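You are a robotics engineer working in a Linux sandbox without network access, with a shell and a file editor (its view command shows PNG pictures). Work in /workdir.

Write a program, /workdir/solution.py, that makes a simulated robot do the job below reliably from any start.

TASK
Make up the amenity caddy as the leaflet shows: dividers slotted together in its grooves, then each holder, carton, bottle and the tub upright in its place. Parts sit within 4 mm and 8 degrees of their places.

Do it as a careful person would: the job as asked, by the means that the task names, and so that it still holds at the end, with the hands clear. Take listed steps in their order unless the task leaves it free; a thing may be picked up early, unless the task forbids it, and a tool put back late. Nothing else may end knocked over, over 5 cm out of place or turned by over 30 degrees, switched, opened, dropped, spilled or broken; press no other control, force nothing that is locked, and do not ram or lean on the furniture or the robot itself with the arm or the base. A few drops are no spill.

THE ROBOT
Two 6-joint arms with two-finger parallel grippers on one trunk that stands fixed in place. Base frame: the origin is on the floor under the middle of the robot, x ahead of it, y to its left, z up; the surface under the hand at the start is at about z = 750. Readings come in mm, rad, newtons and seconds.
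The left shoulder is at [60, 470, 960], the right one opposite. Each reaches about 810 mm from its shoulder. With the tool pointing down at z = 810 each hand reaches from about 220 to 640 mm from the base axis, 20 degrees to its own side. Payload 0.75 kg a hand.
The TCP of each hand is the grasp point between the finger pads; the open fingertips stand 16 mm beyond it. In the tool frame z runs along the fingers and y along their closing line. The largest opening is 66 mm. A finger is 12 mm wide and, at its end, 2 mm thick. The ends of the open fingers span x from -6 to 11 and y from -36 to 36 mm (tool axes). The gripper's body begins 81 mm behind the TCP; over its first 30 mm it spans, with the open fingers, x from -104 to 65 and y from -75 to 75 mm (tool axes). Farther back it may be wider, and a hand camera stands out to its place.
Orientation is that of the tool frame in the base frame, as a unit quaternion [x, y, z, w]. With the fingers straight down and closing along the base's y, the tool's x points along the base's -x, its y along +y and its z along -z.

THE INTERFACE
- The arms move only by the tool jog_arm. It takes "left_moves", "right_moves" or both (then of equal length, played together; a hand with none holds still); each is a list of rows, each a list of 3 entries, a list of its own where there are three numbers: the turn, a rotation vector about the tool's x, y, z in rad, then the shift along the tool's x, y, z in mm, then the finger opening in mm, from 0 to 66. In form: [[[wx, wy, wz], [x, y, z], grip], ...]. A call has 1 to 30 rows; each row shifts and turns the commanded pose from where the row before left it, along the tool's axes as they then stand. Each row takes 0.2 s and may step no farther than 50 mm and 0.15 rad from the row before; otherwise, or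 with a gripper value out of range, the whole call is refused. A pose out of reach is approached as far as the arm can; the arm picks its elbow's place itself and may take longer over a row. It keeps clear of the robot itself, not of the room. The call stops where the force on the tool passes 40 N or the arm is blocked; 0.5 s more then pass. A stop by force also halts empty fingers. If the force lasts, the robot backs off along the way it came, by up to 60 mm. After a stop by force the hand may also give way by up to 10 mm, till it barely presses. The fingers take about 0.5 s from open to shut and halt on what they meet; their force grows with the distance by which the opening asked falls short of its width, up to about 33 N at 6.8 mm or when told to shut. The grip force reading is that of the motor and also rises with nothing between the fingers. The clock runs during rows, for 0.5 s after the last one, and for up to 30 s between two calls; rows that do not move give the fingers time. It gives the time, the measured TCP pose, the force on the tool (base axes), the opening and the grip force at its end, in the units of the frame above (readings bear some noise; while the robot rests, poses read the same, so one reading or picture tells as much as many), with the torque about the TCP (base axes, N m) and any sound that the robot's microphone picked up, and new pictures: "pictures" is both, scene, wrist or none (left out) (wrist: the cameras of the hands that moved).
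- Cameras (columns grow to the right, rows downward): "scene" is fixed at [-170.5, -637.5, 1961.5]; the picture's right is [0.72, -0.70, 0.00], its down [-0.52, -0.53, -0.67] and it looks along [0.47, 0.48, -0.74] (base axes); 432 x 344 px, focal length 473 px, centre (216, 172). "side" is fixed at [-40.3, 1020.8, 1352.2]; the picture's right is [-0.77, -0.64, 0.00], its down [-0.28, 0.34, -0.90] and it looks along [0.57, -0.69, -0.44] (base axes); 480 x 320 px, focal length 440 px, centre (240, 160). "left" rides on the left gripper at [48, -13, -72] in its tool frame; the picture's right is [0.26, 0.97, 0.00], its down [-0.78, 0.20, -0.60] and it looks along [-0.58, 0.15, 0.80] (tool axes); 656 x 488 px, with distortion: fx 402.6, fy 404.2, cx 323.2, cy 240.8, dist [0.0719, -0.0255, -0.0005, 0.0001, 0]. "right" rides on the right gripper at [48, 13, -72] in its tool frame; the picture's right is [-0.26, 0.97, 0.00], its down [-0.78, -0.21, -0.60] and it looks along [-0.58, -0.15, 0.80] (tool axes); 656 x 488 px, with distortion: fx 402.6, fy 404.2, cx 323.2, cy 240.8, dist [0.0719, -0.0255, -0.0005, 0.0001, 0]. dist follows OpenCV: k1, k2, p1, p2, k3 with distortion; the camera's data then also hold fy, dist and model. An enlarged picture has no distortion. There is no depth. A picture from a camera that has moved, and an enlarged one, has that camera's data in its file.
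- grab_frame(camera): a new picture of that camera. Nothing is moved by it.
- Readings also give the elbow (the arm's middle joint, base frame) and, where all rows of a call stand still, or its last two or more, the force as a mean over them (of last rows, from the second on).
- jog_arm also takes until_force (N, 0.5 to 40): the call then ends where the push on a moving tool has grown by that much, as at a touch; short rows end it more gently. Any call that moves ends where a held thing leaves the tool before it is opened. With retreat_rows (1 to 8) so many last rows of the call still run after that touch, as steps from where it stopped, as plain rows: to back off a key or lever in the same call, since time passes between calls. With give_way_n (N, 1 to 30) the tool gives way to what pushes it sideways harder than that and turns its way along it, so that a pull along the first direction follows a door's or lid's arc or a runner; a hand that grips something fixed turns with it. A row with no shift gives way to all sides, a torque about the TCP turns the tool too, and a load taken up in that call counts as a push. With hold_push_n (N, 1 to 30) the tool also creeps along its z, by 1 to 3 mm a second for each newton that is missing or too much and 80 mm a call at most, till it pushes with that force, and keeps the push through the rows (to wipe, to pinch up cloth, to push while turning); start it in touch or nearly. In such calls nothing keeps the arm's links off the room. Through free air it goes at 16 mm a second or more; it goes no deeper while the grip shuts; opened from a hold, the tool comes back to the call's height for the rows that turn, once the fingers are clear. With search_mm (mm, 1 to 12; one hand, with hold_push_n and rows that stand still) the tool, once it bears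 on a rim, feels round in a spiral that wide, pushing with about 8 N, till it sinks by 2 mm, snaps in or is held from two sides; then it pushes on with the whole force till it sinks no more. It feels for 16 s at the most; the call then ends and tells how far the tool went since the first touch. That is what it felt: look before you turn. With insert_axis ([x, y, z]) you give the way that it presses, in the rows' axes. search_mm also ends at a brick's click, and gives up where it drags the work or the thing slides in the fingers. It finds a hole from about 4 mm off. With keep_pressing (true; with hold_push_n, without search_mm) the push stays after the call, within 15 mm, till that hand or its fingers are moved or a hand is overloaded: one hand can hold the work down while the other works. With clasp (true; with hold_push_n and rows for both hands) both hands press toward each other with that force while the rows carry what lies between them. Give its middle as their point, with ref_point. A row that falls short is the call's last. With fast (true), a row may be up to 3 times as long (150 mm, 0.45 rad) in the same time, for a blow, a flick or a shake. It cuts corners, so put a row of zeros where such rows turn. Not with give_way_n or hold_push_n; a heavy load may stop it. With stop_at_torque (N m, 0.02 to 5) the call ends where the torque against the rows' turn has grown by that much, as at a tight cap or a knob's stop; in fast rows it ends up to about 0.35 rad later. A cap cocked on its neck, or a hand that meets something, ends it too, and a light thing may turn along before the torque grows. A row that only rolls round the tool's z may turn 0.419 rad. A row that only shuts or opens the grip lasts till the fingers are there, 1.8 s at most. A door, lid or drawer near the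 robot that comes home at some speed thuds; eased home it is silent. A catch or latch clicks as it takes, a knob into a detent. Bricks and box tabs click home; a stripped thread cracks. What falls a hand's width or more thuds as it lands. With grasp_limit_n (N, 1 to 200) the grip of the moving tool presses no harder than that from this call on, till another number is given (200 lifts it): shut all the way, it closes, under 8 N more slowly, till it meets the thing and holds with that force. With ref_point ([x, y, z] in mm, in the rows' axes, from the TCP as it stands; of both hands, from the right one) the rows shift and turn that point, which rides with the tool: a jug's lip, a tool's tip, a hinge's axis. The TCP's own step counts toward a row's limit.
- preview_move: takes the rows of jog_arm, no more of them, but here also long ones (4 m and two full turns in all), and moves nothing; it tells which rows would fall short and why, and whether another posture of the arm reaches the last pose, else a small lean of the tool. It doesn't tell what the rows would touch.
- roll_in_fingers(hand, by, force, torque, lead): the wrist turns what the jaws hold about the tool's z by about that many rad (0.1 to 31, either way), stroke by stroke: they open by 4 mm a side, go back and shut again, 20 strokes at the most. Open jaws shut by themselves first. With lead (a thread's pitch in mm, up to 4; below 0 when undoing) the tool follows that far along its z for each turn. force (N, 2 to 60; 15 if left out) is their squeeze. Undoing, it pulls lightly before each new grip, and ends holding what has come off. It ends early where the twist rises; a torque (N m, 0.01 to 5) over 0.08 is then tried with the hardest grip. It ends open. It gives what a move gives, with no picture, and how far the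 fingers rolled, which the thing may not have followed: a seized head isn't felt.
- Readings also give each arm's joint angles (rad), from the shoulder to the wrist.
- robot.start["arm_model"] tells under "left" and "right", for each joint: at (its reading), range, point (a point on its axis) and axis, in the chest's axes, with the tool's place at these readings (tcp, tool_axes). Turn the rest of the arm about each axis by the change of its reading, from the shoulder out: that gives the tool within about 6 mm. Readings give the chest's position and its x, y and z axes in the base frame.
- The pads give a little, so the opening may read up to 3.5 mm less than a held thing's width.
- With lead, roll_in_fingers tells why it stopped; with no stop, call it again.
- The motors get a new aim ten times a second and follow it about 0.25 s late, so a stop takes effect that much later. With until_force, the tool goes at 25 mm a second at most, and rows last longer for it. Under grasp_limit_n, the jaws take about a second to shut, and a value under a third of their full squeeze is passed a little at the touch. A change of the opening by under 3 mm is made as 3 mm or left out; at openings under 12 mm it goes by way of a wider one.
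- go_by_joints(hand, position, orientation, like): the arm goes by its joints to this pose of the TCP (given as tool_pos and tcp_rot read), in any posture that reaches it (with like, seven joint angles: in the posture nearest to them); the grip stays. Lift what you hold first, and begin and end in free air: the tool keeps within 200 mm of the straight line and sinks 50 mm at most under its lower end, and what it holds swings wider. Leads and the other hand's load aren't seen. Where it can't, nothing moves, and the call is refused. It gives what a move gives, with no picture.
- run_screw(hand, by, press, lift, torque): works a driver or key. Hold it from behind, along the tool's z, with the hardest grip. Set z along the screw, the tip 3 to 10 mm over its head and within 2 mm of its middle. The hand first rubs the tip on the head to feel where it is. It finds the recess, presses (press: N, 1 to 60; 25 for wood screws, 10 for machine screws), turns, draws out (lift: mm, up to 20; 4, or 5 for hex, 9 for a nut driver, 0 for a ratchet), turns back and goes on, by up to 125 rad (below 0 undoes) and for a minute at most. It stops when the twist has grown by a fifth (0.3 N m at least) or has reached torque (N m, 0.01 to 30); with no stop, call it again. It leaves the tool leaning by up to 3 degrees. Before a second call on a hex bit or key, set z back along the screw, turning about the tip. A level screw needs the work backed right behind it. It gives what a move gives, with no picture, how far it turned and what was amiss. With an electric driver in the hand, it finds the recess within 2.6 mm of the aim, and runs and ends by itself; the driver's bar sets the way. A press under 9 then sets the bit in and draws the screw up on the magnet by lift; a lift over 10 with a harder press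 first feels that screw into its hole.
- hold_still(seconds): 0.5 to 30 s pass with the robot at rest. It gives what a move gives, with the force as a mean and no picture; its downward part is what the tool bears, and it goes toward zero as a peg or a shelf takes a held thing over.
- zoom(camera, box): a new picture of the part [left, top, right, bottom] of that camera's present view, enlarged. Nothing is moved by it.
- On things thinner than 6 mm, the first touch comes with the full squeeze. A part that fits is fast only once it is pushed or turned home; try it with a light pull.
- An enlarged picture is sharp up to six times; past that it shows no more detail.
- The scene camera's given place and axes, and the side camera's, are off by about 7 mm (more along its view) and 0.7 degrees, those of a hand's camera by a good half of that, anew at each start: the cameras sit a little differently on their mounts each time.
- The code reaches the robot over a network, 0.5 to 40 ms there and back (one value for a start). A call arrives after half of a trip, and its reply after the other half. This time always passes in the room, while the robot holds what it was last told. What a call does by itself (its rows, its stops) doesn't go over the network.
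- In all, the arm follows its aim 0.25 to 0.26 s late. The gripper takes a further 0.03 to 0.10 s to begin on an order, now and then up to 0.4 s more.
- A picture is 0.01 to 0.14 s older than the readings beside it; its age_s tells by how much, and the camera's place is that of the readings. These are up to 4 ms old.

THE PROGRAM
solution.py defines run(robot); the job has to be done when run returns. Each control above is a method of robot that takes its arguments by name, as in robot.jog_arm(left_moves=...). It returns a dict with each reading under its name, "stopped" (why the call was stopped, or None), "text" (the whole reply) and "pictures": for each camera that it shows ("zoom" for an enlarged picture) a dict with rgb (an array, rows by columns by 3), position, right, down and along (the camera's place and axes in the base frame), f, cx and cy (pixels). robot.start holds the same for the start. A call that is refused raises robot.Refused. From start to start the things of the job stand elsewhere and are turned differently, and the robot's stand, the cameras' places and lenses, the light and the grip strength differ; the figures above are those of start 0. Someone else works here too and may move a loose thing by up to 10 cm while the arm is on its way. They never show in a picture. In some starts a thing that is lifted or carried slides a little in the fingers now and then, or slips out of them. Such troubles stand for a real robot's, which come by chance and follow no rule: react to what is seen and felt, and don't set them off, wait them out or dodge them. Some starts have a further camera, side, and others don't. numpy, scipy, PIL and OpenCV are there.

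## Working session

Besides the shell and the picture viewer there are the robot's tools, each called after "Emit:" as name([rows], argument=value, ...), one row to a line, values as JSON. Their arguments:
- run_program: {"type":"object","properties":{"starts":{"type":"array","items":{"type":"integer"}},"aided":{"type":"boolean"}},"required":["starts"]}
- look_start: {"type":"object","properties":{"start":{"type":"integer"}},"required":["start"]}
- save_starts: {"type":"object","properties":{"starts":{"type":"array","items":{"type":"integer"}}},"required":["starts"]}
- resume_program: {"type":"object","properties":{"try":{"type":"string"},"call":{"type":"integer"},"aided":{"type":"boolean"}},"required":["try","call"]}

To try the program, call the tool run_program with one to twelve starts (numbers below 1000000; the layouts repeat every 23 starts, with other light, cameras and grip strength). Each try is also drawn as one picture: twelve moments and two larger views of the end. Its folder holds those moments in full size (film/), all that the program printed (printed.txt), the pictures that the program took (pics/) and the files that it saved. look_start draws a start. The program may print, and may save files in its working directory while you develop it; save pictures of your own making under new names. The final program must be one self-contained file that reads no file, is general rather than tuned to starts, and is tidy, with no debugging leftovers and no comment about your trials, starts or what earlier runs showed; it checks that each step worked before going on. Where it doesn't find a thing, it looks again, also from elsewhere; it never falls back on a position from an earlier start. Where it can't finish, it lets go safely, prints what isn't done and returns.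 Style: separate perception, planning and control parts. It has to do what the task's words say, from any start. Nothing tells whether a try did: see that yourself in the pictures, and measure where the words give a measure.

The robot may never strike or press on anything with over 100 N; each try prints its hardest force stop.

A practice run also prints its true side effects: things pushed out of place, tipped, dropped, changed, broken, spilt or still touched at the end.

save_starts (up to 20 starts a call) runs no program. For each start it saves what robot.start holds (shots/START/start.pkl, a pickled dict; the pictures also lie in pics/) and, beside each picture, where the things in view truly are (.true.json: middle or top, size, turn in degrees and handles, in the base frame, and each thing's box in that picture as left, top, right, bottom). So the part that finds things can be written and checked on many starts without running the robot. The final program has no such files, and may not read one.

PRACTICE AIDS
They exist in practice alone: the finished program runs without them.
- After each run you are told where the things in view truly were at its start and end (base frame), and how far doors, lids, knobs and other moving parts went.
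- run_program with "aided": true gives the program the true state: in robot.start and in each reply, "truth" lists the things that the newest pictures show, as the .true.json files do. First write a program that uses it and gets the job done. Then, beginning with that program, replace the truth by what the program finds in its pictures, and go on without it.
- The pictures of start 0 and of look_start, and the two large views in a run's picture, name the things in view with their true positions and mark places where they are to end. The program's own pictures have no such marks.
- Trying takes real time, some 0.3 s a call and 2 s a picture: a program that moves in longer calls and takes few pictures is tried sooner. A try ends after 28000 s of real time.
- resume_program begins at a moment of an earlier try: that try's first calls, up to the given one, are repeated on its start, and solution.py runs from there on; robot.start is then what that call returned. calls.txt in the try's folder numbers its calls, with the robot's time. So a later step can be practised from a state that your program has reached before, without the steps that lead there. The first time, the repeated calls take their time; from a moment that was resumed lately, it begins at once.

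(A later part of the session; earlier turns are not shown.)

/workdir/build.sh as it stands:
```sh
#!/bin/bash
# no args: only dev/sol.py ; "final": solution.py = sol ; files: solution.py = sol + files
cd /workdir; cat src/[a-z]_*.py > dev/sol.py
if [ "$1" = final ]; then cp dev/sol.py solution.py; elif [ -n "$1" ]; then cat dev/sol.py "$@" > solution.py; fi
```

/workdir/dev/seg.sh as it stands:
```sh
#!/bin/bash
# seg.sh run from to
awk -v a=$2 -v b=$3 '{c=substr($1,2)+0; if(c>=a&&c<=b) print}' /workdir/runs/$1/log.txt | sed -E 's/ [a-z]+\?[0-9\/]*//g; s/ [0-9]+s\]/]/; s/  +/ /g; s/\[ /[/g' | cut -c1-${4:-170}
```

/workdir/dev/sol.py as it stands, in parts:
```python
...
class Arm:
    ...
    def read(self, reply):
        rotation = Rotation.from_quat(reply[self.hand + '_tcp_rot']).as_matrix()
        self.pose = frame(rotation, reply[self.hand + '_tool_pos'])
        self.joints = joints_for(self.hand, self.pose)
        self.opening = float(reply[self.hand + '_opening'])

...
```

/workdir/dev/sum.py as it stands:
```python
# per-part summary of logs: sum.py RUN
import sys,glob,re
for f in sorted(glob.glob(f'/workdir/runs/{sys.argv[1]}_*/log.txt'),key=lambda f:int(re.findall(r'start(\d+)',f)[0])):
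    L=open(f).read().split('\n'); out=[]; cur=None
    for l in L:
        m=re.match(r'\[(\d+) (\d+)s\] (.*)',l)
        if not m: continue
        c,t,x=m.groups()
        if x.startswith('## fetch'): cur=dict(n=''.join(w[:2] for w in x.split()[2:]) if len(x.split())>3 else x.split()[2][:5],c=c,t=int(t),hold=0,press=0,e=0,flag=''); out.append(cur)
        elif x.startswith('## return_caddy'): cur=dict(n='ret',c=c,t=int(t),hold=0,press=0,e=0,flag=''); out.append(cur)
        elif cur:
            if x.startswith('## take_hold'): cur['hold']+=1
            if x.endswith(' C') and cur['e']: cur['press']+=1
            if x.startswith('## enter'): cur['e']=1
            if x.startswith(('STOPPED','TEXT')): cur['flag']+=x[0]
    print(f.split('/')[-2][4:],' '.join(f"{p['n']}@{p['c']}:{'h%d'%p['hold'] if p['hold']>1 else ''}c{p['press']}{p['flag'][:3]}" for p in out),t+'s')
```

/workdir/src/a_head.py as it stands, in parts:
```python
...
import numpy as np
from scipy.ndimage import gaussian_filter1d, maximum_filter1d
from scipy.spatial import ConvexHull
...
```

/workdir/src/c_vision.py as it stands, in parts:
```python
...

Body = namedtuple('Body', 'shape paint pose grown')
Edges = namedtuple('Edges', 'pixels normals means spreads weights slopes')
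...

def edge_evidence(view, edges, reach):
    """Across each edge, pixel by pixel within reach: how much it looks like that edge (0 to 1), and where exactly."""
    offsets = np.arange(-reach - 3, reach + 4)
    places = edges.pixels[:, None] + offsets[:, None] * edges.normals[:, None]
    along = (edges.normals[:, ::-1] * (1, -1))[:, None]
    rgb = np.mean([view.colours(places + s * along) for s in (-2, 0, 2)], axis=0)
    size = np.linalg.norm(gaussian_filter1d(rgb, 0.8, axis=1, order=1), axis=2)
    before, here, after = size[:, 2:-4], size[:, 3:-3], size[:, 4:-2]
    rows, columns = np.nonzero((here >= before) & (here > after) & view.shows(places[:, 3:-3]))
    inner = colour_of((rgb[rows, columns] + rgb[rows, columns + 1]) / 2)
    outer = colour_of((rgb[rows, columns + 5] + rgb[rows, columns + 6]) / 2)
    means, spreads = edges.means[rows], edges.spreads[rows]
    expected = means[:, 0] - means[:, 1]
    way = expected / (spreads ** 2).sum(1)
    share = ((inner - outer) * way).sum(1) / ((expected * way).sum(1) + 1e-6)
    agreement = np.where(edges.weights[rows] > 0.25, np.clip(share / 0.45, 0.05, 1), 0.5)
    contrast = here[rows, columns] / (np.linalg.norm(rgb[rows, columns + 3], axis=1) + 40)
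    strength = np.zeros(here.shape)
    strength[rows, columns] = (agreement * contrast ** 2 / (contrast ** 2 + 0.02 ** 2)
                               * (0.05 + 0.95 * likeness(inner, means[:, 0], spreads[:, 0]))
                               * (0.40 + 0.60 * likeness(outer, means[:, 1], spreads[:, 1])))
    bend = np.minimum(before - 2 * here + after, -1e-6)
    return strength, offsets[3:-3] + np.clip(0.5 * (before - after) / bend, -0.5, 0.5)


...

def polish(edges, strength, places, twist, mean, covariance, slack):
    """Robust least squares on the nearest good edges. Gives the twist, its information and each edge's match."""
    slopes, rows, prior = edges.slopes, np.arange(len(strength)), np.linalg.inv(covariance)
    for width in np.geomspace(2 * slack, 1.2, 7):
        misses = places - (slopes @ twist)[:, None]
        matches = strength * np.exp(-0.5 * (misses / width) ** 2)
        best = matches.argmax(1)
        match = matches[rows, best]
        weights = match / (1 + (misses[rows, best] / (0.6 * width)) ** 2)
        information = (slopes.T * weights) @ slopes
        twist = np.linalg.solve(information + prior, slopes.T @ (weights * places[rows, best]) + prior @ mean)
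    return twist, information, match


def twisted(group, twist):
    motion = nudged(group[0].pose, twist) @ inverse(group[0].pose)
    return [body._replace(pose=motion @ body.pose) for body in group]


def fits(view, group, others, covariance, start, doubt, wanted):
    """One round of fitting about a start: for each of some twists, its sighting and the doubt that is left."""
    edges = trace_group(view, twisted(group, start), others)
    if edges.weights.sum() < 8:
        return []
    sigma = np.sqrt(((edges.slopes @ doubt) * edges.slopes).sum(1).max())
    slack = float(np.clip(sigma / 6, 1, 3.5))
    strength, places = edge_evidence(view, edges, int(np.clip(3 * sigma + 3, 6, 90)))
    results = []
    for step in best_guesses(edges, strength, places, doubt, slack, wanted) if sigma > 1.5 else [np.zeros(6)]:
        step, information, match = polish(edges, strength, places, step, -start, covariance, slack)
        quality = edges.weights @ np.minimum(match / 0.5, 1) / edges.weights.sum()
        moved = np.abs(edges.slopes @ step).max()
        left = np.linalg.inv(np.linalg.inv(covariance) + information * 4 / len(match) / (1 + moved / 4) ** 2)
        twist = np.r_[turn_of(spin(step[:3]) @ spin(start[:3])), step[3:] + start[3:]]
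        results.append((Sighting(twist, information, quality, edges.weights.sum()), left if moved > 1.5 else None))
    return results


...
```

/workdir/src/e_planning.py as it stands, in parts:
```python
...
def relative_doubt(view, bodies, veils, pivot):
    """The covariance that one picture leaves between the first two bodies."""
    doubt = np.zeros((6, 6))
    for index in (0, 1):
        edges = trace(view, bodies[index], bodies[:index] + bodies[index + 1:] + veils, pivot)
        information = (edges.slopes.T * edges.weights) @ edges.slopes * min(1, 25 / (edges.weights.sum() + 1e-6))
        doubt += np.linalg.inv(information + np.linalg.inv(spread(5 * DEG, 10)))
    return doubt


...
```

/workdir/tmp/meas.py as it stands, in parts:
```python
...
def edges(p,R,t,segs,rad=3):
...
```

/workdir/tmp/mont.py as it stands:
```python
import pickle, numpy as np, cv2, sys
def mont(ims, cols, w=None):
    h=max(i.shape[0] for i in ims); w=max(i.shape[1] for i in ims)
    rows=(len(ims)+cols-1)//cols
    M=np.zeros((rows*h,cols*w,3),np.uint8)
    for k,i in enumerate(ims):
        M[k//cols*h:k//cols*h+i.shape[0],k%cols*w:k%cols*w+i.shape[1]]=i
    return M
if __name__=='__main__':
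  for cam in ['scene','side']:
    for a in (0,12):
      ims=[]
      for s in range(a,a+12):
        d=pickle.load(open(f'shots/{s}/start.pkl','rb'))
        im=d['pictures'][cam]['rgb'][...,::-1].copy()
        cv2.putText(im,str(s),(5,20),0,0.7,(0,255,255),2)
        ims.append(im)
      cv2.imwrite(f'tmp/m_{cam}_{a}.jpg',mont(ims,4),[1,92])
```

```bash
cd /workdir; ls runs/013_start9 runs/013_start9/film; python3 dev/sum.py 013; cat runs/013_start9/printed.txt; cat dev/dbg.py
```

```text
runs/013_start9:
calls.txt
film
film.png
log.pkl
log.txt
pics
printed.txt
solution.py

runs/013_start9/film:
00_0s.png
01_24s.png
02_57s.png
03_80s.png
04_123s.png
05_157s.png
06_215s.png
07_268s.png
08_369s.png
09_460s.png
10_601s.png
11_649s.png
start0 lodi@32:c9 fishdi@70:c9 seshdi@106:c7 fiho@150:c3 seho@181:c3 tub@213:c3 soap@245:c3 shca@273:c4 deki@302:c4 shamp@339:c6 condi@381:c6 shge@421:c4 lotio@452:c4 ret@483:c0 620s
start3 lodi@30:c4 fishdi@63:c3 seshdi@93:c9 fiho@130:c5 seho@174:c3 tub@206:c3 soap@236:c9 shca@274:h4c0T 442s
start9 lodi@51:c4 fishdi@83:c9 seshdi@140:c6 fiho@184:c4 seho@217:c3 tub@248:c4 soap@279:c3 shca@307:c9 deki@343:c3 shamp@373:c4 condi@402:h2c4 shge@435:c4 lotio@468:c5 ret@506:c0 649s
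start19  37s
Not done: no hand can push the caddy back
calls 515 pics 152 sim 649s real 1152s cpu 41s
import sys,glob,pickle,time,json
sys.path.insert(0,'/workdir/dev'); sys.path.insert(0,'/workdir/tmp')
from sol import *
from mont import mont
np.set_printoptions(precision=2, suppress=True, linewidth=170)
NAMES={'amenity caddy':['caddy'],'long divider':['long divider'],'short divider':['first short divider','second short divider'],'bottle holder':['first holder','second holder'],'orange shampoo bottle':['shampoo'],'white conditioner bottle':['conditioner'],'green shower gel bottle':['shower gel'],'pink lotion bottle':['lotion'],'blue dental kit carton':['dental kit'],'yellow shower cap carton':['shower cap'],'purple soap carton':['soap'],'teal cotton pad tub':['tub'],'toiletries tray':['toiletries tray'],'fittings tray':['fittings tray']}
def true_poses(things):
    P={}
    for t in things:
        for n in NAMES.get(t['name'],[]):
            if n not in P:
                P[n]=upright([*t['centre'][:2],t['foot_top_z'][0]],t['yaw']*DEG); break
    return P
def layout(s):
    from ov import truth
    T={}
    for k in (s%23,s%23+23):
        if k<40:
            for t in truth(k): T[(t['name'],tuple(t['centre']))]=t
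    P=true_poses(T.values())
    if 'fittings tray' not in P: P['fittings tray']=P['long divider']@frame(place=(0,18,-5))
    return P
def toolpose(r,h): return frame(Rotation.from_quat(r[h+'_tcp_rot']).as_matrix(),r[h+'_tool_pos'])
def overlay(view,bodies,which=None,im=None,scale=1):
    im=np.clip(view.rgb,0,255).astype('u1')[...,::-1].copy() if im is None else im
    if scale!=1: im=cv2.resize(im,None,fx=scale,fy=scale,interpolation=cv2.INTER_CUBIC)
    for i,b in enumerate(bodies):
        if b.grown>0 or (which is not None and i not in which): continue
        e=trace(view,b,bodies[:i]+bodies[i+1:],np.zeros(3))
        for p,k in zip(e.pixels,np.digitize(-e.weights,[-.9,-.3])): cv2.circle(im,tuple(np.rint(((p+.5)*scale-.5)*16).astype(int)),14,[(0,0,255),(0,255,0),(255,128,0)][k],-1,cv2.LINE_AA,4)
    return im
```

View /workdir/start0/pics/000_scene.png

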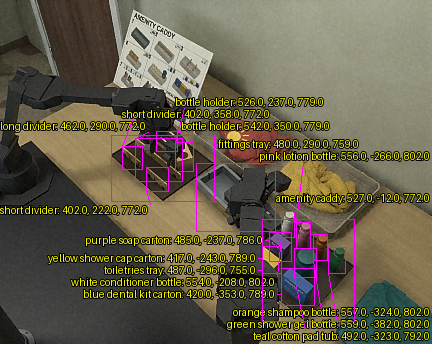

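View /workdir/runs/013_start9/film.png

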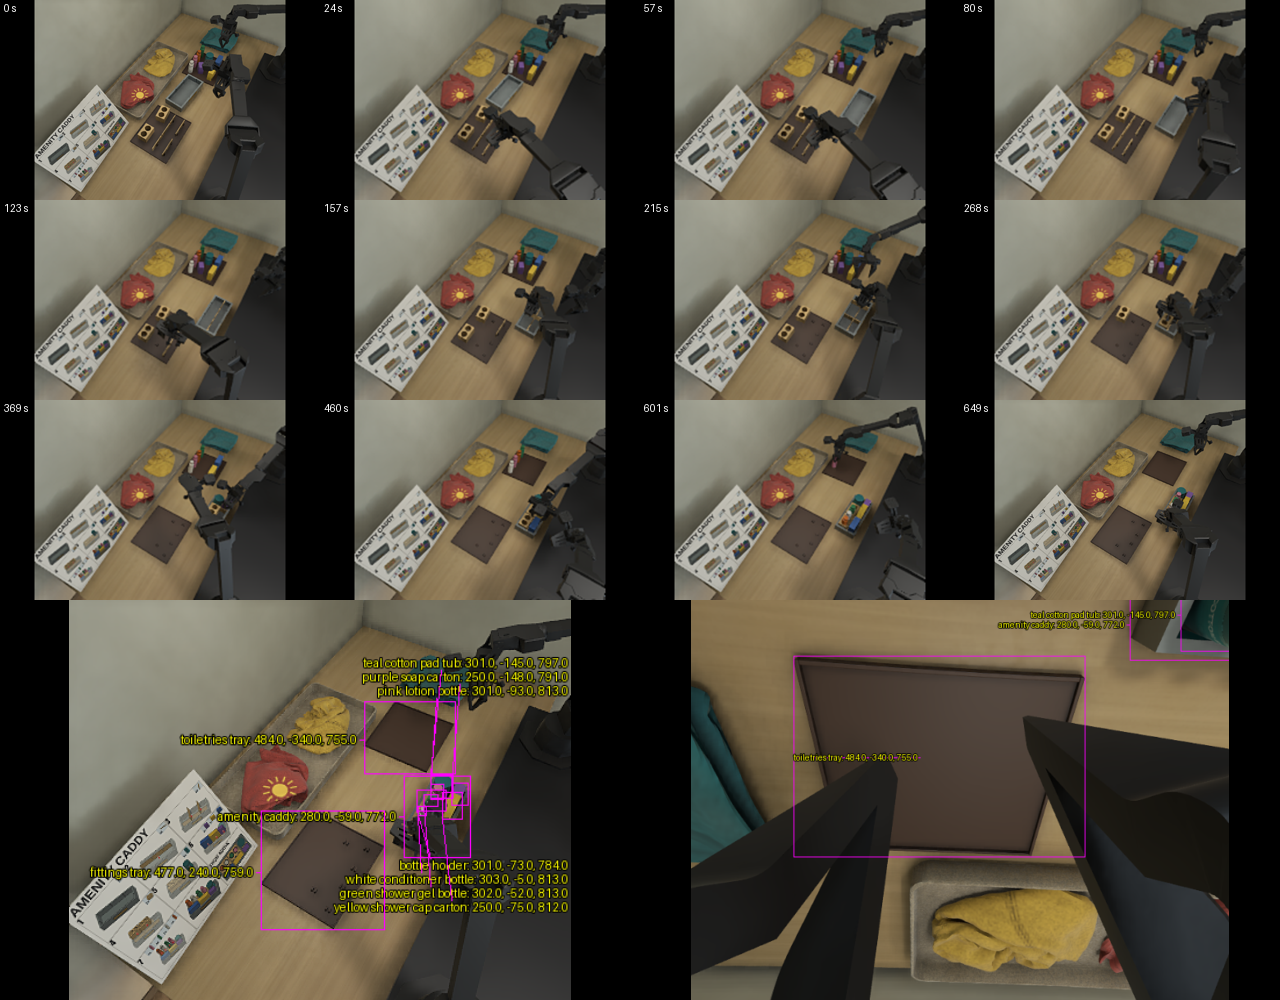

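```bash
cd /workdir; dev/seg.sh 013_start9 0 52 200
```

```text
[0] ## survey
[1] mv l [330. 330. 980.] miss [-2. 0.1 0.2] [-0.8 0.3 0.3] F [6.1 -4.4 0.9] 
[1] mv r [330. -330. 980.] miss [-1.2 0.7 -0.6] [-0.1 -0. 0. ] F [7.5 3.7 1.5] 
[1] ## inspect left (500, 330)
[2] mv l [285.6 277.4 1152.1] miss [1.6 2. -1.7] [-0.3 0.3 -0.2] F [-2.9 3. -5.7] 
[3] look l left+93/56~3
[3] search fitr True [486.4 248.7 750. ] 91 f0
[3] search lodi True [469.5 249.5 755. ] -89 f24
[3] search fishdi True [406.6 316.3 755. ] -89 f8
[3] search seshdi True [409.7 178.9 755. ] -89 f5
[3] search fiho True [547.6 312. 755. ] 91 f0
[3] search seho True [536.6 161.1 755. ] 97 f0
[3] ## inspect left
[4] mv l [322.2 206.9 1049.6] miss [-0.2 -0.8 1.7] [-0.5 0.2 -0.1] F [2.8 -3. 3.9] 
[5] look l left+86/56 fitr+97/166~4 lodi+96/146~2 fishdi+97/63 seshdi+100/62 fiho+99/137 seho+94/140
[5] ## inspect left (520, 40)
[6] mv l [329.5 106.7 1018.8] miss [-3.5 -1.5 0.9] [-0.1 0.3 0.1] F [-3. 3.7 -1.2] 
[7] look l left+91/56 fitr+100/65~5 lodi+93/129 seshdi+99/60 fiho+98/77 seho+91/85
[7] search caddy True [505.8 -52. 750. ] -93 f36
[8] mv l [330. 330. 980.] miss [0.3 -4.5 -0. ] [-0.8 0. 0.1] F [2.9 -3. 2.1] 
[8] ## inspect right (500, -250)
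[9] mv r [285.6 -197.4 1152.1] miss [0.8 -1.6 -1. ] [-0.3 -0.2 0.2] F [-3.5 -6.4 -7.6] 
[10] look r right!47/60 caddy+95/316~31
[10] search totr True [508.8 -322.1 750. ] 3 f0
[10] search tub True [501.7 -387.8 755. ] -0 f0
[10] search deki True [433.8 -391.8 755. ] 93 f0
[10] search shca True [427.9 -281.6 755. ] 93 f0
[10] search soap True [510.1 -282.6 755. ] 124 f0
[10] search shamp True [569.6 -358.5 755. ] 0 f0
[10] search condi True [564.8 -242.8 755. ] 0 f0
[10] search shge True [572.5 -416.7 755. ] 0 f0
[10] search lotio True [566.9 -300.5 755. ] -0 f0
[10] ## inspect right
[11] mv r [363.5 -294.1 1049.6] miss [-0.3 1.2 -0.2] [0. 0.1 0. ] F [5.1 2.9 3.2] 
[12] look r right+88/60~3 totr+73/147~8 tub+95/71~2 deki+97/70 shca+100/86 soap+97/74 shamp+96/58~2 condi+84/56 shge+96/46 lotio+84/49
[12] ## inspect right
[13] mv r [315.3 -118.7 1018.8] miss [1.5 -0.1 -2.4] [-0.9 -0.1 -0.2] F [-1.5 -2.2 -1.3] 
[14] look r right+78/60 caddy+93/425~10 fitr+96/65 totr+99/70 seho+96/51 shca+96/57 soap+96/61 condi+100/14 lotio+94/15
[15] mv r [330. -330. 980.] miss [0.8 0.8 0.5] [0.2 -0.1 0. ] F [0.9 0.7 0.8] 
[15] ## draw_caddy_near
[15] ## haul (np.float64(280.0379096461553), np.float64(-57.47312909203085))
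[15] ## take_hold caddy
[16] mv r [447.2 -54.2 860.6] miss [-0. -1.7 -8.9] [-0.7 0.5 0.2] F [-2.5 -1.9 1.7] 
[17] look r right+86/60 caddy+81/335~4 fitr+87/100 lodi+94/109 fishdi+90/55 seshdi+97/59 fiho+97/74 seho+99/120
[18] mv r [447.8 -54.8 818.7] miss [1.6 -1.5 0.9] [-0.2 -0.1 -0.4] F [0.4 1.3 3.4] 
[19] look r caddy+76/324 fitr+89/22 lodi+86/126 seho+92/94
[20] mv r [447.8 -54.8 816.7] miss [0.6 -0.7 1. ] [0.1 -0.1 0. ] F [1.5 1.5 3. ] 
[21] mv r [447.8 -54.8 788.7] miss [1.7 0.7 1.3] [0.1 0. 0.1] F [1.5 0.9 2.5] C
[22] mv r [447.8 -54.8 788.7] miss [2.6 -0.6 0. ] [-0.3 -0.3 0.3] F [-1.1 -1.7 -1.1] 
[23] mv r [447.8 -54.8 788.7] miss [1.7 0.1 0. ] [-0.1 0. -0.2] F [7.8 7.6 -1.4] 
[24] grip r 0 -> 9.9 25.5
[25] mv r [227. -57.2 788.3] miss [10. -5. 0.2] [-0. -1. -1.1] F [10.3 8.5 0. ] C
[26] mv r [217.1 -52.2 788.3] miss [12.3 -6.3 0.3] [-0.3 -0.8 -1.6] F [3.1 -12.3 3. ] C
[28] grip r 34.0 -> 33.8 0.0
[29] mv r [230.7 -58.8 838.2] miss [0.8 -2. -2.5] [-0.5 -0.5 -0.2] F [0.1 -0.3 -5.9] 
[29] ## inspect right
[30] mv r [184.7 -132.7 989.8] miss [-0.3 -1.4 -2.5] [-0.1 -0.2 0. ] F [2.2 6.2 0.3] 
[31] look r right!72/60 caddy+87/435~4 fitr+95/209~6 lodi+73/161 fishdi+80/77 seshdi+80/77 fiho+91/117 seho+98/123
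[32] mv r [330. -330. 980.] miss [-1.9 1.6 3.9] [1.1 -0.6 0.1] F [-3.4 -2.2 -2.8] 
[32] ## haul (np.float64(280.0379096461553), 0)
[32] ## take_hold caddy
[33] mv l [285.9 57.3 860.2] miss [-2.3 -0.4 0.2] [-0.1 -0.1 0.1] F [-0.7 0.4 0.5] 
[34] look l left!70/56 caddy+71/126~4 fitr+96/104 lodi+99/30 seshdi+76/26 seho+97/55
[35] mv l [285.6 57.7 818.4] miss [-1.5 0. -4.2] [0.2 0.1 -0.1] F [0.4 -2.4 3.6] 
[36] look l caddy+72/122 fitr+100/60
[37] mv l [285.6 57.7 816.4] miss [-0.5 -1.6 -0.8] [-0. 0. 0.1] F [-1.6 3.2 -3. ] 
[38] mv l [285.6 57.7 816.4] miss [-1.1 0. -1.8] [0.2 0.1 0.1] F [4. -8.4 -1.9] 
[39] mv l [285.6 57.7 816.4] miss [-0.2 -1.4 -0.4] [0.1 0. 0. ] F [-0.5 1.3 -3.7] 
[40] mv l [285.6 57.7 788.4] miss [0.2 -1.6 0.5] [0.1 -0.1 0.1] F [-0.2 -1.5 3.5] C
[41] mv l [285.6 57.7 788.4] miss [-0.4 -1.5 -0.7] [-0.3 0.2 0. ] F [4.3 -9. -1.9] 
[42] mv l [285.6 57.7 788.4] miss [-0.5 -1.3 -0.7] [-0.2 0.1 0. ] F [4.2 -6.4 -3.2] 
[43] grip l 0 -> 9.9 26.1
[44] mv l [283.1 121. 788. ] miss [-0.9 -4.4 -0.5] [-0.1 -0.3 -0.7] F [4.6 -12.5 0. ] C
[45] mv l [284.1 125.4 788. ] miss [-1.5 -5.3 -0.5] [-0.3 -0. -0.6] F [3.8 -13.5 0.4] C
[47] grip l 34.0 -> 33.8 0.0
[48] mv l [282.8 118.9 838.7] miss [-0.5 0.6 -0.9] [0. 0.2 -0.1] F [-0.5 0.4 -5.1] 
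[48] ## inspect left
[49] mv l [179.8 71.5 989.8] miss [1. 1. 0.1] [0.2 -0.3 0. ] F [-1.8 3.7 -3.2] 
[50] look l left!57/56 caddy+80/452~9 totr+83/211~5 seshdi+84/57 deki+78/62 shca+95/73 soap+88/60 condi+99/35
[51] mv l [330. 330. 980.] miss [-1.1 0.4 1.9] [-0.8 -0.3 -0.2] F [-1.3 -0.1 -1.6] 
[51] ## fill
[51] ## fetch long divider
[51] ## take_hold long divider
[52] mv l [458.7 243.1 855.1] miss [-1. -1.3 -0. ] [-0.5 0.3 0.2] F [-0.5 0.7 -0.8] 
```

```bash
cd /workdir; cp -r src tmp/src_013; python3 - <<'E'
import re
p='src/c_vision.py'; s=open(p).read()
old=s[s.index('def polish('):s.index('def twisted(')]
new='''def polish(edges, strength, places, twist, mean, covariance, slack):
    """Robust least squares on the nearest good edges. Gives the twist, its information and each edge's match.

    A seventh unknown takes up how blur makes the whole outline swell or shrink.
    """
    slopes, rows = np.c_[edges.slopes, np.ones(len(strength))], np.arange(len(strength))
    prior, state = block_diag(np.linalg.inv(covariance), 1 / SWELL ** 2), np.r_[twist, 0]
    for width in np.geomspace(2 * slack, 1.2, 7):
        misses = places - (slopes @ state)[:, None]
        matches = strength * np.exp(-0.5 * (misses / width) ** 2)
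        best = matches.argmax(1)
        match = matches[rows, best]
        weights = match / (1 + (misses[rows, best] / (0.6 * width)) ** 2) * edge_weight(edges)
        information = (slopes.T * weights) @ slopes
        state = np.linalg.solve(information + prior, slopes.T @ (weights * places[rows, best]) + prior[:, :6] @ mean)
    shared = np.outer(information[6, :6], information[6, :6]) / (information[6, 6] + prior[6, 6])
    return state[:6], information[:6, :6] - shared, match


'''
s=s.replace(old,new)
s=s.replace('''def edge_evidence(view''','''def edge_weight(edges):
    """What one edge point counts for. Neighbours share their errors, so a long outline tells no more than a few."""
    return min(1, INDEPENDENT_EDGES / (edges.weights.sum() + 1e-6)) / EDGE_ERROR ** 2


def edge_evidence(view''')
s=s.replace("information * 4 / len(match) / (1 + moved / 4) ** 2","information / INDEPENDENT_EDGES / (1 + moved / 4) ** 2")
s=s.replace("Body = namedtuple(","EDGE_ERROR, SWELL, INDEPENDENT_EDGES = 0.5, 0.3, 25\n\nBody = namedtuple(")
open(p,'w').write(s)
p='src/a_head.py'; s=open(p).read()
s=s.replace("from scipy.ndimage","from scipy.linalg import block_diag\nfrom scipy.ndimage")
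open(p,'w').write(s)
p='src/e_planning.py'; s=open(p).read()
s=s.replace("@ edges.slopes * min(1, 25 / (edges.weights.sum() + 1e-6))","@ edges.slopes * edge_weight(edges) / 4")
open(p,'w').write(s)
E
dev/seg.sh 013_start19 0 60 220; dev/seg.sh 013_start9 83 140 150
```

```text
[0] ## survey
[1] mv l [330. 330. 980.] miss [-0.3 -0.7 1. ] [-0.3 0.1 0.2] F [7.3 -4. 0.9] 
[1] mv r [330. -330. 980.] miss [0. -0.2 1.8] [0.5 0.1 0. ] F [7. 4.9 1.3] 
[1] ## inspect left (500, 330)
[2] mv l [285.6 277.4 1152.1] miss [0.2 -0.7 -1.2] [0.3 0.1 0. ] F [-1.1 1.8 -1.9] 
[3] look l left+89/62~3
[3] search fitr True [614.1 415.4 750. ] 3 f0
[3] search lodi True [586.4 514.7 755. ] 92 f5
[3] search fishdi True [519.2 372.2 755. ] -87 f3
[3] search seshdi False
[3] search fiho False
[3] search seho False
[3] ## inspect left
[4] mv l [419.3 396.6 1049.6] miss [-1. -0.8 -2.1] [-0.2 0.3 -0.2] F [-6.5 0.1 -3.9] 
[5] look l left+94/62 fitr+59/227~15 lodi+81/81~13 fishdi+63/81~7
[5] search seshdi True [492.1 513.3 755. ] -82 f1
[5] search fiho False
[5] search seho False
[5] ## inspect left (520, 40)
[6] mv l [329.5 106.7 1018.8] miss [-0.4 -0.6 -1.5] [0.3 -0.1 -0. ] F [-0.3 0.6 -0.6] 
[7] look l left+81/62
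[7] search caddy True [552.9 166.2 751.3] -90 f22
[8] mv l [330. 330. 980.] miss [1.5 -2.2 -2.5] [-0.3 0.3 -0.2] F [5.5 -3.5 1.2] 
[8] ## inspect right (500, -250)
[9] mv r [285.6 -197.4 1152.1] miss [1.3 1. -2.6] [-0.3 0.3 -0.2] F [-2.6 -3.4 -7.2] 
[10] look r right!57/54
[10] search totr True [574.4 -162. 750. ] -3 f0
[10] search tub True [563.5 -204.1 755. ] 0 f0
[10] search deki True [490.4 -201.2 755. ] 87 f0
[10] search shca True [495.8 -90.3 755. ] 87 f0
[10] search soap False
[10] search shamp True [641.2 -181.1 755. ] -0 f0
[10] search condi False
[10] search shge True [637.8 -241.3 755. ] -0 f0
[10] search lotio True [575.5 -141.9 755. ] -0 f0
[10] ## inspect right
[11] mv r [370. -137.1 1018.8] miss [-1.7 0.8 -2.9] [-0.2 0.5 -0.3] F [-5. -6.5 -5.4] 
[12] look r right+85/54~9 totr+74/157~32 tub!2/61 deki!26/75 shca!32/57 shamp!1/52 shge!0/42 lotio!1/58
[12] search tub True [555.5 -196.5 755. ] 0 f0
[12] search deki True [483.1 -199.7 755. ] 94 f0
[12] search shca True [475.5 -89.6 755. ] 93 f0
[12] search soap True [542.2 -50.2 755. ] 52 f0
[12] search shamp True [632.7 -166.7 755. ] -0 f0
[12] search condi False
[12] search shge True [636.1 -226.5 755. ] -0 f0
[12] search lotio True [559.4 -132.5 755. ] 0 f0
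[12] ## inspect right
[13] mv r [336.9 3.1 936.6] miss [-3.1 -0.1 -3.5] [-0.5 0.2 -0.4] F [-4.5 -8.4 -1.3] 
[14] look r right+86/54 caddy+86/406~11 fitr!19/104 fishdi!16/36 soap+94/35~9
[15] mv r [330. -330. 980.] miss [-1. 0.8 -2. ] [0.6 0.4 0.1] F [2.1 2. 0.8] 
[83] look l caddy+75/195 lodi+81/88
[83] rel lodi [0.1 -0.2 -0.1] tilt [0.5 0.2] yaw 0.11 sd [0.22, 0.22, 0.27]
[83] ## fetch first short divider
[83] ## take_hold first short divider
[84] mv l [398.6 297.2 855.1] miss [-1.4 -1.2 2.3] [-0.6 -0.1 -0.3] F [-5. 2.9 -0.2] 
[85] look l left+95/56 fishdi+96/98~7 caddy+63/87~2 fitr+100/90 seshdi+89/99 seho+100/42
[86] mv l [399. 296.8 813.1] miss [-4.1 -0.5 -2. ] [-0.5 0.8 -0. ] F [-0.6 0.7 2.6] 
[87] look l fishdi+84/104 fitr+100/34 seshdi+84/109
[88] mv l [398.9 296.8 811.1] miss [0.2 -2.1 0.4] [-0.8 0.2 -0. ] F [-6.3 2.7 2.5] 
[89] mv l [398.9 296.8 811.1] miss [-2.2 -0.1 -0.7] [-0.3 0.5 -0.1] F [2.2 -0.3 1.2] 
[90] mv l [398.9 296.8 811.1] miss [0.7 -0.5 0.2] [-0.3 -0. -0.2] F [-6.3 3.5 2.4] 
[91] mv l [398.9 296.8 789.1] miss [-0. -1.4 0.8] [-0.4 -0.1 -0.1] F [1.5 -1.1 3.6] C
[92] mv l [398.9 296.8 789.1] miss [0.6 -0.5 0.4] [-0.4 -0.2 0.1] F [-3.5 1.1 1.4] 
[93] grip l 0 -> 2.9 26.3
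[94] mv l [400. 296.5 814.6] miss [-0.4 -0.4 3. ] [-0.3 -0. -0.1] F [-0.7 0.3 -5. ] 
[94] ## set_in first short divider
[95] mv r [161.4 -41.5 905.6] miss [1.8 -2. 3.3] [0. -0.2 -0.3] F [0.3 -7.6 -1.3] 
[96] mv l [294.3 28.5 854.4] miss [0.8 0.5 -0. ] [0.3 -0.3 0.4] F [-4.2 8. 0. ] 
[97] look r right+84/60 caddy+65/393~9 fishdi+90/61~7 fitr+96/84 lodi+98/153 seshdi+75/65 fiho+75/118
[98] look l caddy+58/201~3 fishdi+80/63~7 fitr+99/20
[98] rel fishdi [3.3 -6.4 56.4] tilt [-0.8 -0.9] yaw 0.31 sd [0.62, 0.66, 1.92]
[99] mv l [294.7 28.5 837.2] miss [0.3 1.1 1.6] [-0.1 -0.6 0. ] F [1.2 -2.4 3.3] 
[100] look r caddy+71/386 fishdi+93/51~2 fitr+87/74 lodi+97/150 seshdi+71/57
[101] look l caddy+64/163 fishdi+76/65~3
[101] rel fishdi [0.2 -0.1 42.8] tilt [0.6 0.2] yaw 0.13 sd [0.27, 0.25, 0.37]
[101] ## enter left first short divider
[102] mv l [295. 29. 832.2] miss [0.8 0.1 -1.8] [0. -0. -0.4] F [1. -2.7 2.4] 
[103] mv l [295. 29. 832.2] miss [-0.3 1.2 -1.7] [0.4 0.1 0.2] F [1.4 -1.7 -4.2] 
[104] mv l [295. 29. 832.2] miss [1.6 -1.9 1.7] [-0.1 -0.4 -0. ] F [-0.7 2. -3.1] 
[105] mv l [295. 29. 823.7] miss [2. -2.5 5.5] [-0.6 -0.6 -0.2] F [2.4 -3.2 13.9] C
[106] mv l [295. 29. 832.7] miss [0.4 0.9 -2. ] [0.5 0.1 0.3] F [-0.3 -0.1 -4.2] 
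[107] mv l [295. 29. 832.2] miss [0.3 -0.5 0. ] [0.1 0.1 -0.4] F [2.2 -3.3 -2.6] 
[108] mv l [295. 29. 832.2] miss [1.1 -1.6 1.1] [-0.6 -0.4 -0. ] F [5.5 -9.2 -2.6] 
[109] mv l [295. 29. 832.2] miss [0.6 -0.2 -2.1] [0. -0.1 -0.2] F [-2.6 5. 0.2] 
[110] mv l [295. 29. 823.7] miss [0.2 -1.1 4.7] [-0.2 -0.2 0.2] F [-0.2 -1. 14.2] C
[111] mv l [295. 29. 832.7] miss [-0.2 0.9 -0.6] [0.3 -0.1 -0.2] F [-0.3 0.1 -5.2] 
[112] look r caddy+68/383 fishdi+96/52 fitr+80/63 lodi+97/142 seshdi+74/50
[113] look l caddy+63/141 fishdi+74/65~3
[113] rel fishdi [-0.6 1.3 36.7] tilt [0.6 -0.2] yaw -0.12 sd [0.29, 0.22, 0.35]
[114] mv l [295.3 28.9 832. ] miss [0.4 -1.4 0.3] [-0.2 -0.2 -0.1] F [3.5 -7.1 0.5] 
[115] mv l [295.3 28.9 832. ] miss [-0. 0.4 0.2] [0.1 -0.2 0.2] F [3.2 -7.3 -4. ] 
[116] mv l [295.3 28.9 823.5] miss [0.4 -0.9 5.4] [-0.2 -0.2 0.2] F [-2.2 3.4 11.4] C
[117] mv l [295.3 28.9 832.5] miss [-0.3 -0.4 -0.6] [0. 0. -0.1] F [0.7 -1.7 -4. ] 
[118] mv l [295.3 28.9 823.5] miss [1.8 -1.2 5.7] [-0.3 -0.5 0.2] F [0.1 -2.4 11. ] C
[119] mv l [295.3 28.9 832.5] miss [0.4 0.2 0.1] [-0.1 -0.1 -0.2] F [-0.7 -1.1 -4.7] 
[120] look r caddy+69/384 fishdi+96/52 fitr+81/62 lodi+97/147 seshdi+77/51
[121] look l caddy+58/156 fishdi+77/65~3
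[121] rel fishdi [1.1 -0.4 37. ] tilt [-0.2 -0.6] yaw -0.15 sd [0.28, 0.2, 0.33]
[122] mv l [295.2 28.9 831.8] miss [0.7 0.2 1.3] [-0.2 -0.2 -0.1] F [-3.2 5.7 1.3] 
[123] mv l [295.2 28.9 831.8] miss [-0.9 0.1 -1. ] [0. 0. -0.3] F [-3.9 8.1 0.6] 
[124] mv l [295.2 28.9 831.8] miss [2.4 1.9 -0.6] [0.3 -0.4 0.1] F [0.9 -0.9 -4. ] 
[125] mv l [295.2 28.9 823.3] miss [1.6 -0. 4.3] [-0.2 -0.5 -0.1] F [-0.6 4. 7.8] C
[126] mv l [295.2 28.9 832.3] miss [0.5 0.3 2. ] [-0.3 -0.3 0.1] F [2.9 -5.5 -4.4] 
[127] mv l [295.2 28.9 831.8] miss [0.2 0.9 1.8] [-0.2 -0.3 -0. ] F [1.1 -1.4 2.8] 
[128] mv l [295.2 28.9 831.8] miss [-0.5 1.2 -1. ] [0.1 -0.1 -0. ] F [-4.2 8.5 1.6] 
[129] mv l [295.2 28.9 831.8] miss [-0.4 0.7 -2.3] [0.4 0.2 -0. ] F [-4.5 8.2 0. ] 
[130] mv l [295.2 28.9 823.3] miss [-1.2 -0.5 2.4] [-0.1 0.1 -0. ] F [-0.4 -2.1 4.3] C
[131] mv l [295.2 28.9 811.8] miss [-1.1 -0.7 1.2] [0.2 -0.1 -0.3] F [-2.2 -0.3 5.8] C
[132] mv l [295.2 28.9 798.9] miss [-0.5 -0.8 2. ] [0. 0.4 -0.1] F [-1. 1.3 7.6] C
[133] mv l [295.2 28.9 792.3] miss [0.4 -0.8 2.9] [0. -0.2 0.1] F [1.3 -1.1 14.5] C
[135] look r caddy+65/356 fishdi+90/21 fitr+82/50 lodi+98/147 seshdi+63/16
[136] look l caddy+58/36 fishdi+71/32~3 lodi+87/147~5
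[136] rel fishdi [-0.3 -0.7 0.3] tilt [-0. -0.1] yaw -0.08 sd [0.31, 0.2, 0.35]
[137] grip l 14.865650039765855 -> 14.8 0.0
[138] mv l [295.1 28.6 841.3] miss [2.6 -1.3 -1.3] [0.3 -0.5 -0.1] F [0.7 0.9 -5.3] 
[139] look r caddy+69/400 fishdi+92/42 fitr+83/55 lodi+99/111 seshdi+78/56
[140] look l caddy+58/166 fishdi+83/54~2
[140] rel fishdi [-0.4 -0.4 -0.1] tilt [0.1 -0. ] yaw -0.01 sd [0.59, 0.35, 0.42]
[140] ## fetch second short divider
[140] ## take_hold second short divider
```

```bash
cd /workdir; ./build.sh; cat tmp/d1.py; OMP_NUM_THREADS=1 python3 dev/rep.py 013_start9 100r 101r 100 101
```

```text
import sys; sys.path.insert(0,'dev')
from rep import *
# d1.py run call name x0,y0,x1,y1 : refit with wide prior, show per-edge match
run,c,n=sys.argv[1],int(sys.argv[2]),sys.argv[3]; box=list(map(int,sys.argv[4].split(',')))
v,b,h=view_of(looks(run)[c]); ims=[]
def show(body):
    e=trace(v,body,b.surroundings(n),body.pose[:3,3]); st,pl=edge_evidence(v,e,8)
    sc=656/(box[2]-box[0]); im=cv2.resize(np.clip(v.rgb*1.5,0,255).astype('u1')[box[1]:box[3],box[0]:box[2],::-1],None,fx=sc,fy=sc,interpolation=cv2.INTER_CUBIC)
    P=lambda p: tuple(np.rint(((p-box[:2]+.5)*sc-.5)*16).astype(int))
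    for i in range(len(st)):
        cv2.circle(im,P(e.pixels[i]),20,(0,0,255) if e.weights[i]>.5 else (255,128,0),-1,cv2.LINE_AA,4)
        for k in np.flatnonzero(st[i]>.08): cv2.circle(im,P(e.pixels[i]+pl[i,k]*e.normals[i]),int(70*st[i,k]**.5),(0,255,0),1,cv2.LINE_AA,4)
    ims.append(im)
body=b.body(n); show(body)
s=locate(v,[body],b.surroundings(n),spread(4*DEG,4)); print(s.quality,s.count,s.twist[:3]/DEG,s.twist[3:])
show(twisted([body],s.twist)[0]); cv2.imwrite('tmp/a.jpg',np.hstack(ims))
if len(sys.argv)>5:
    for p in sys.argv[5:]:
        x,y=map(int,p.split(',')); print(p,colour_of(v.rgb[y,x]))
```

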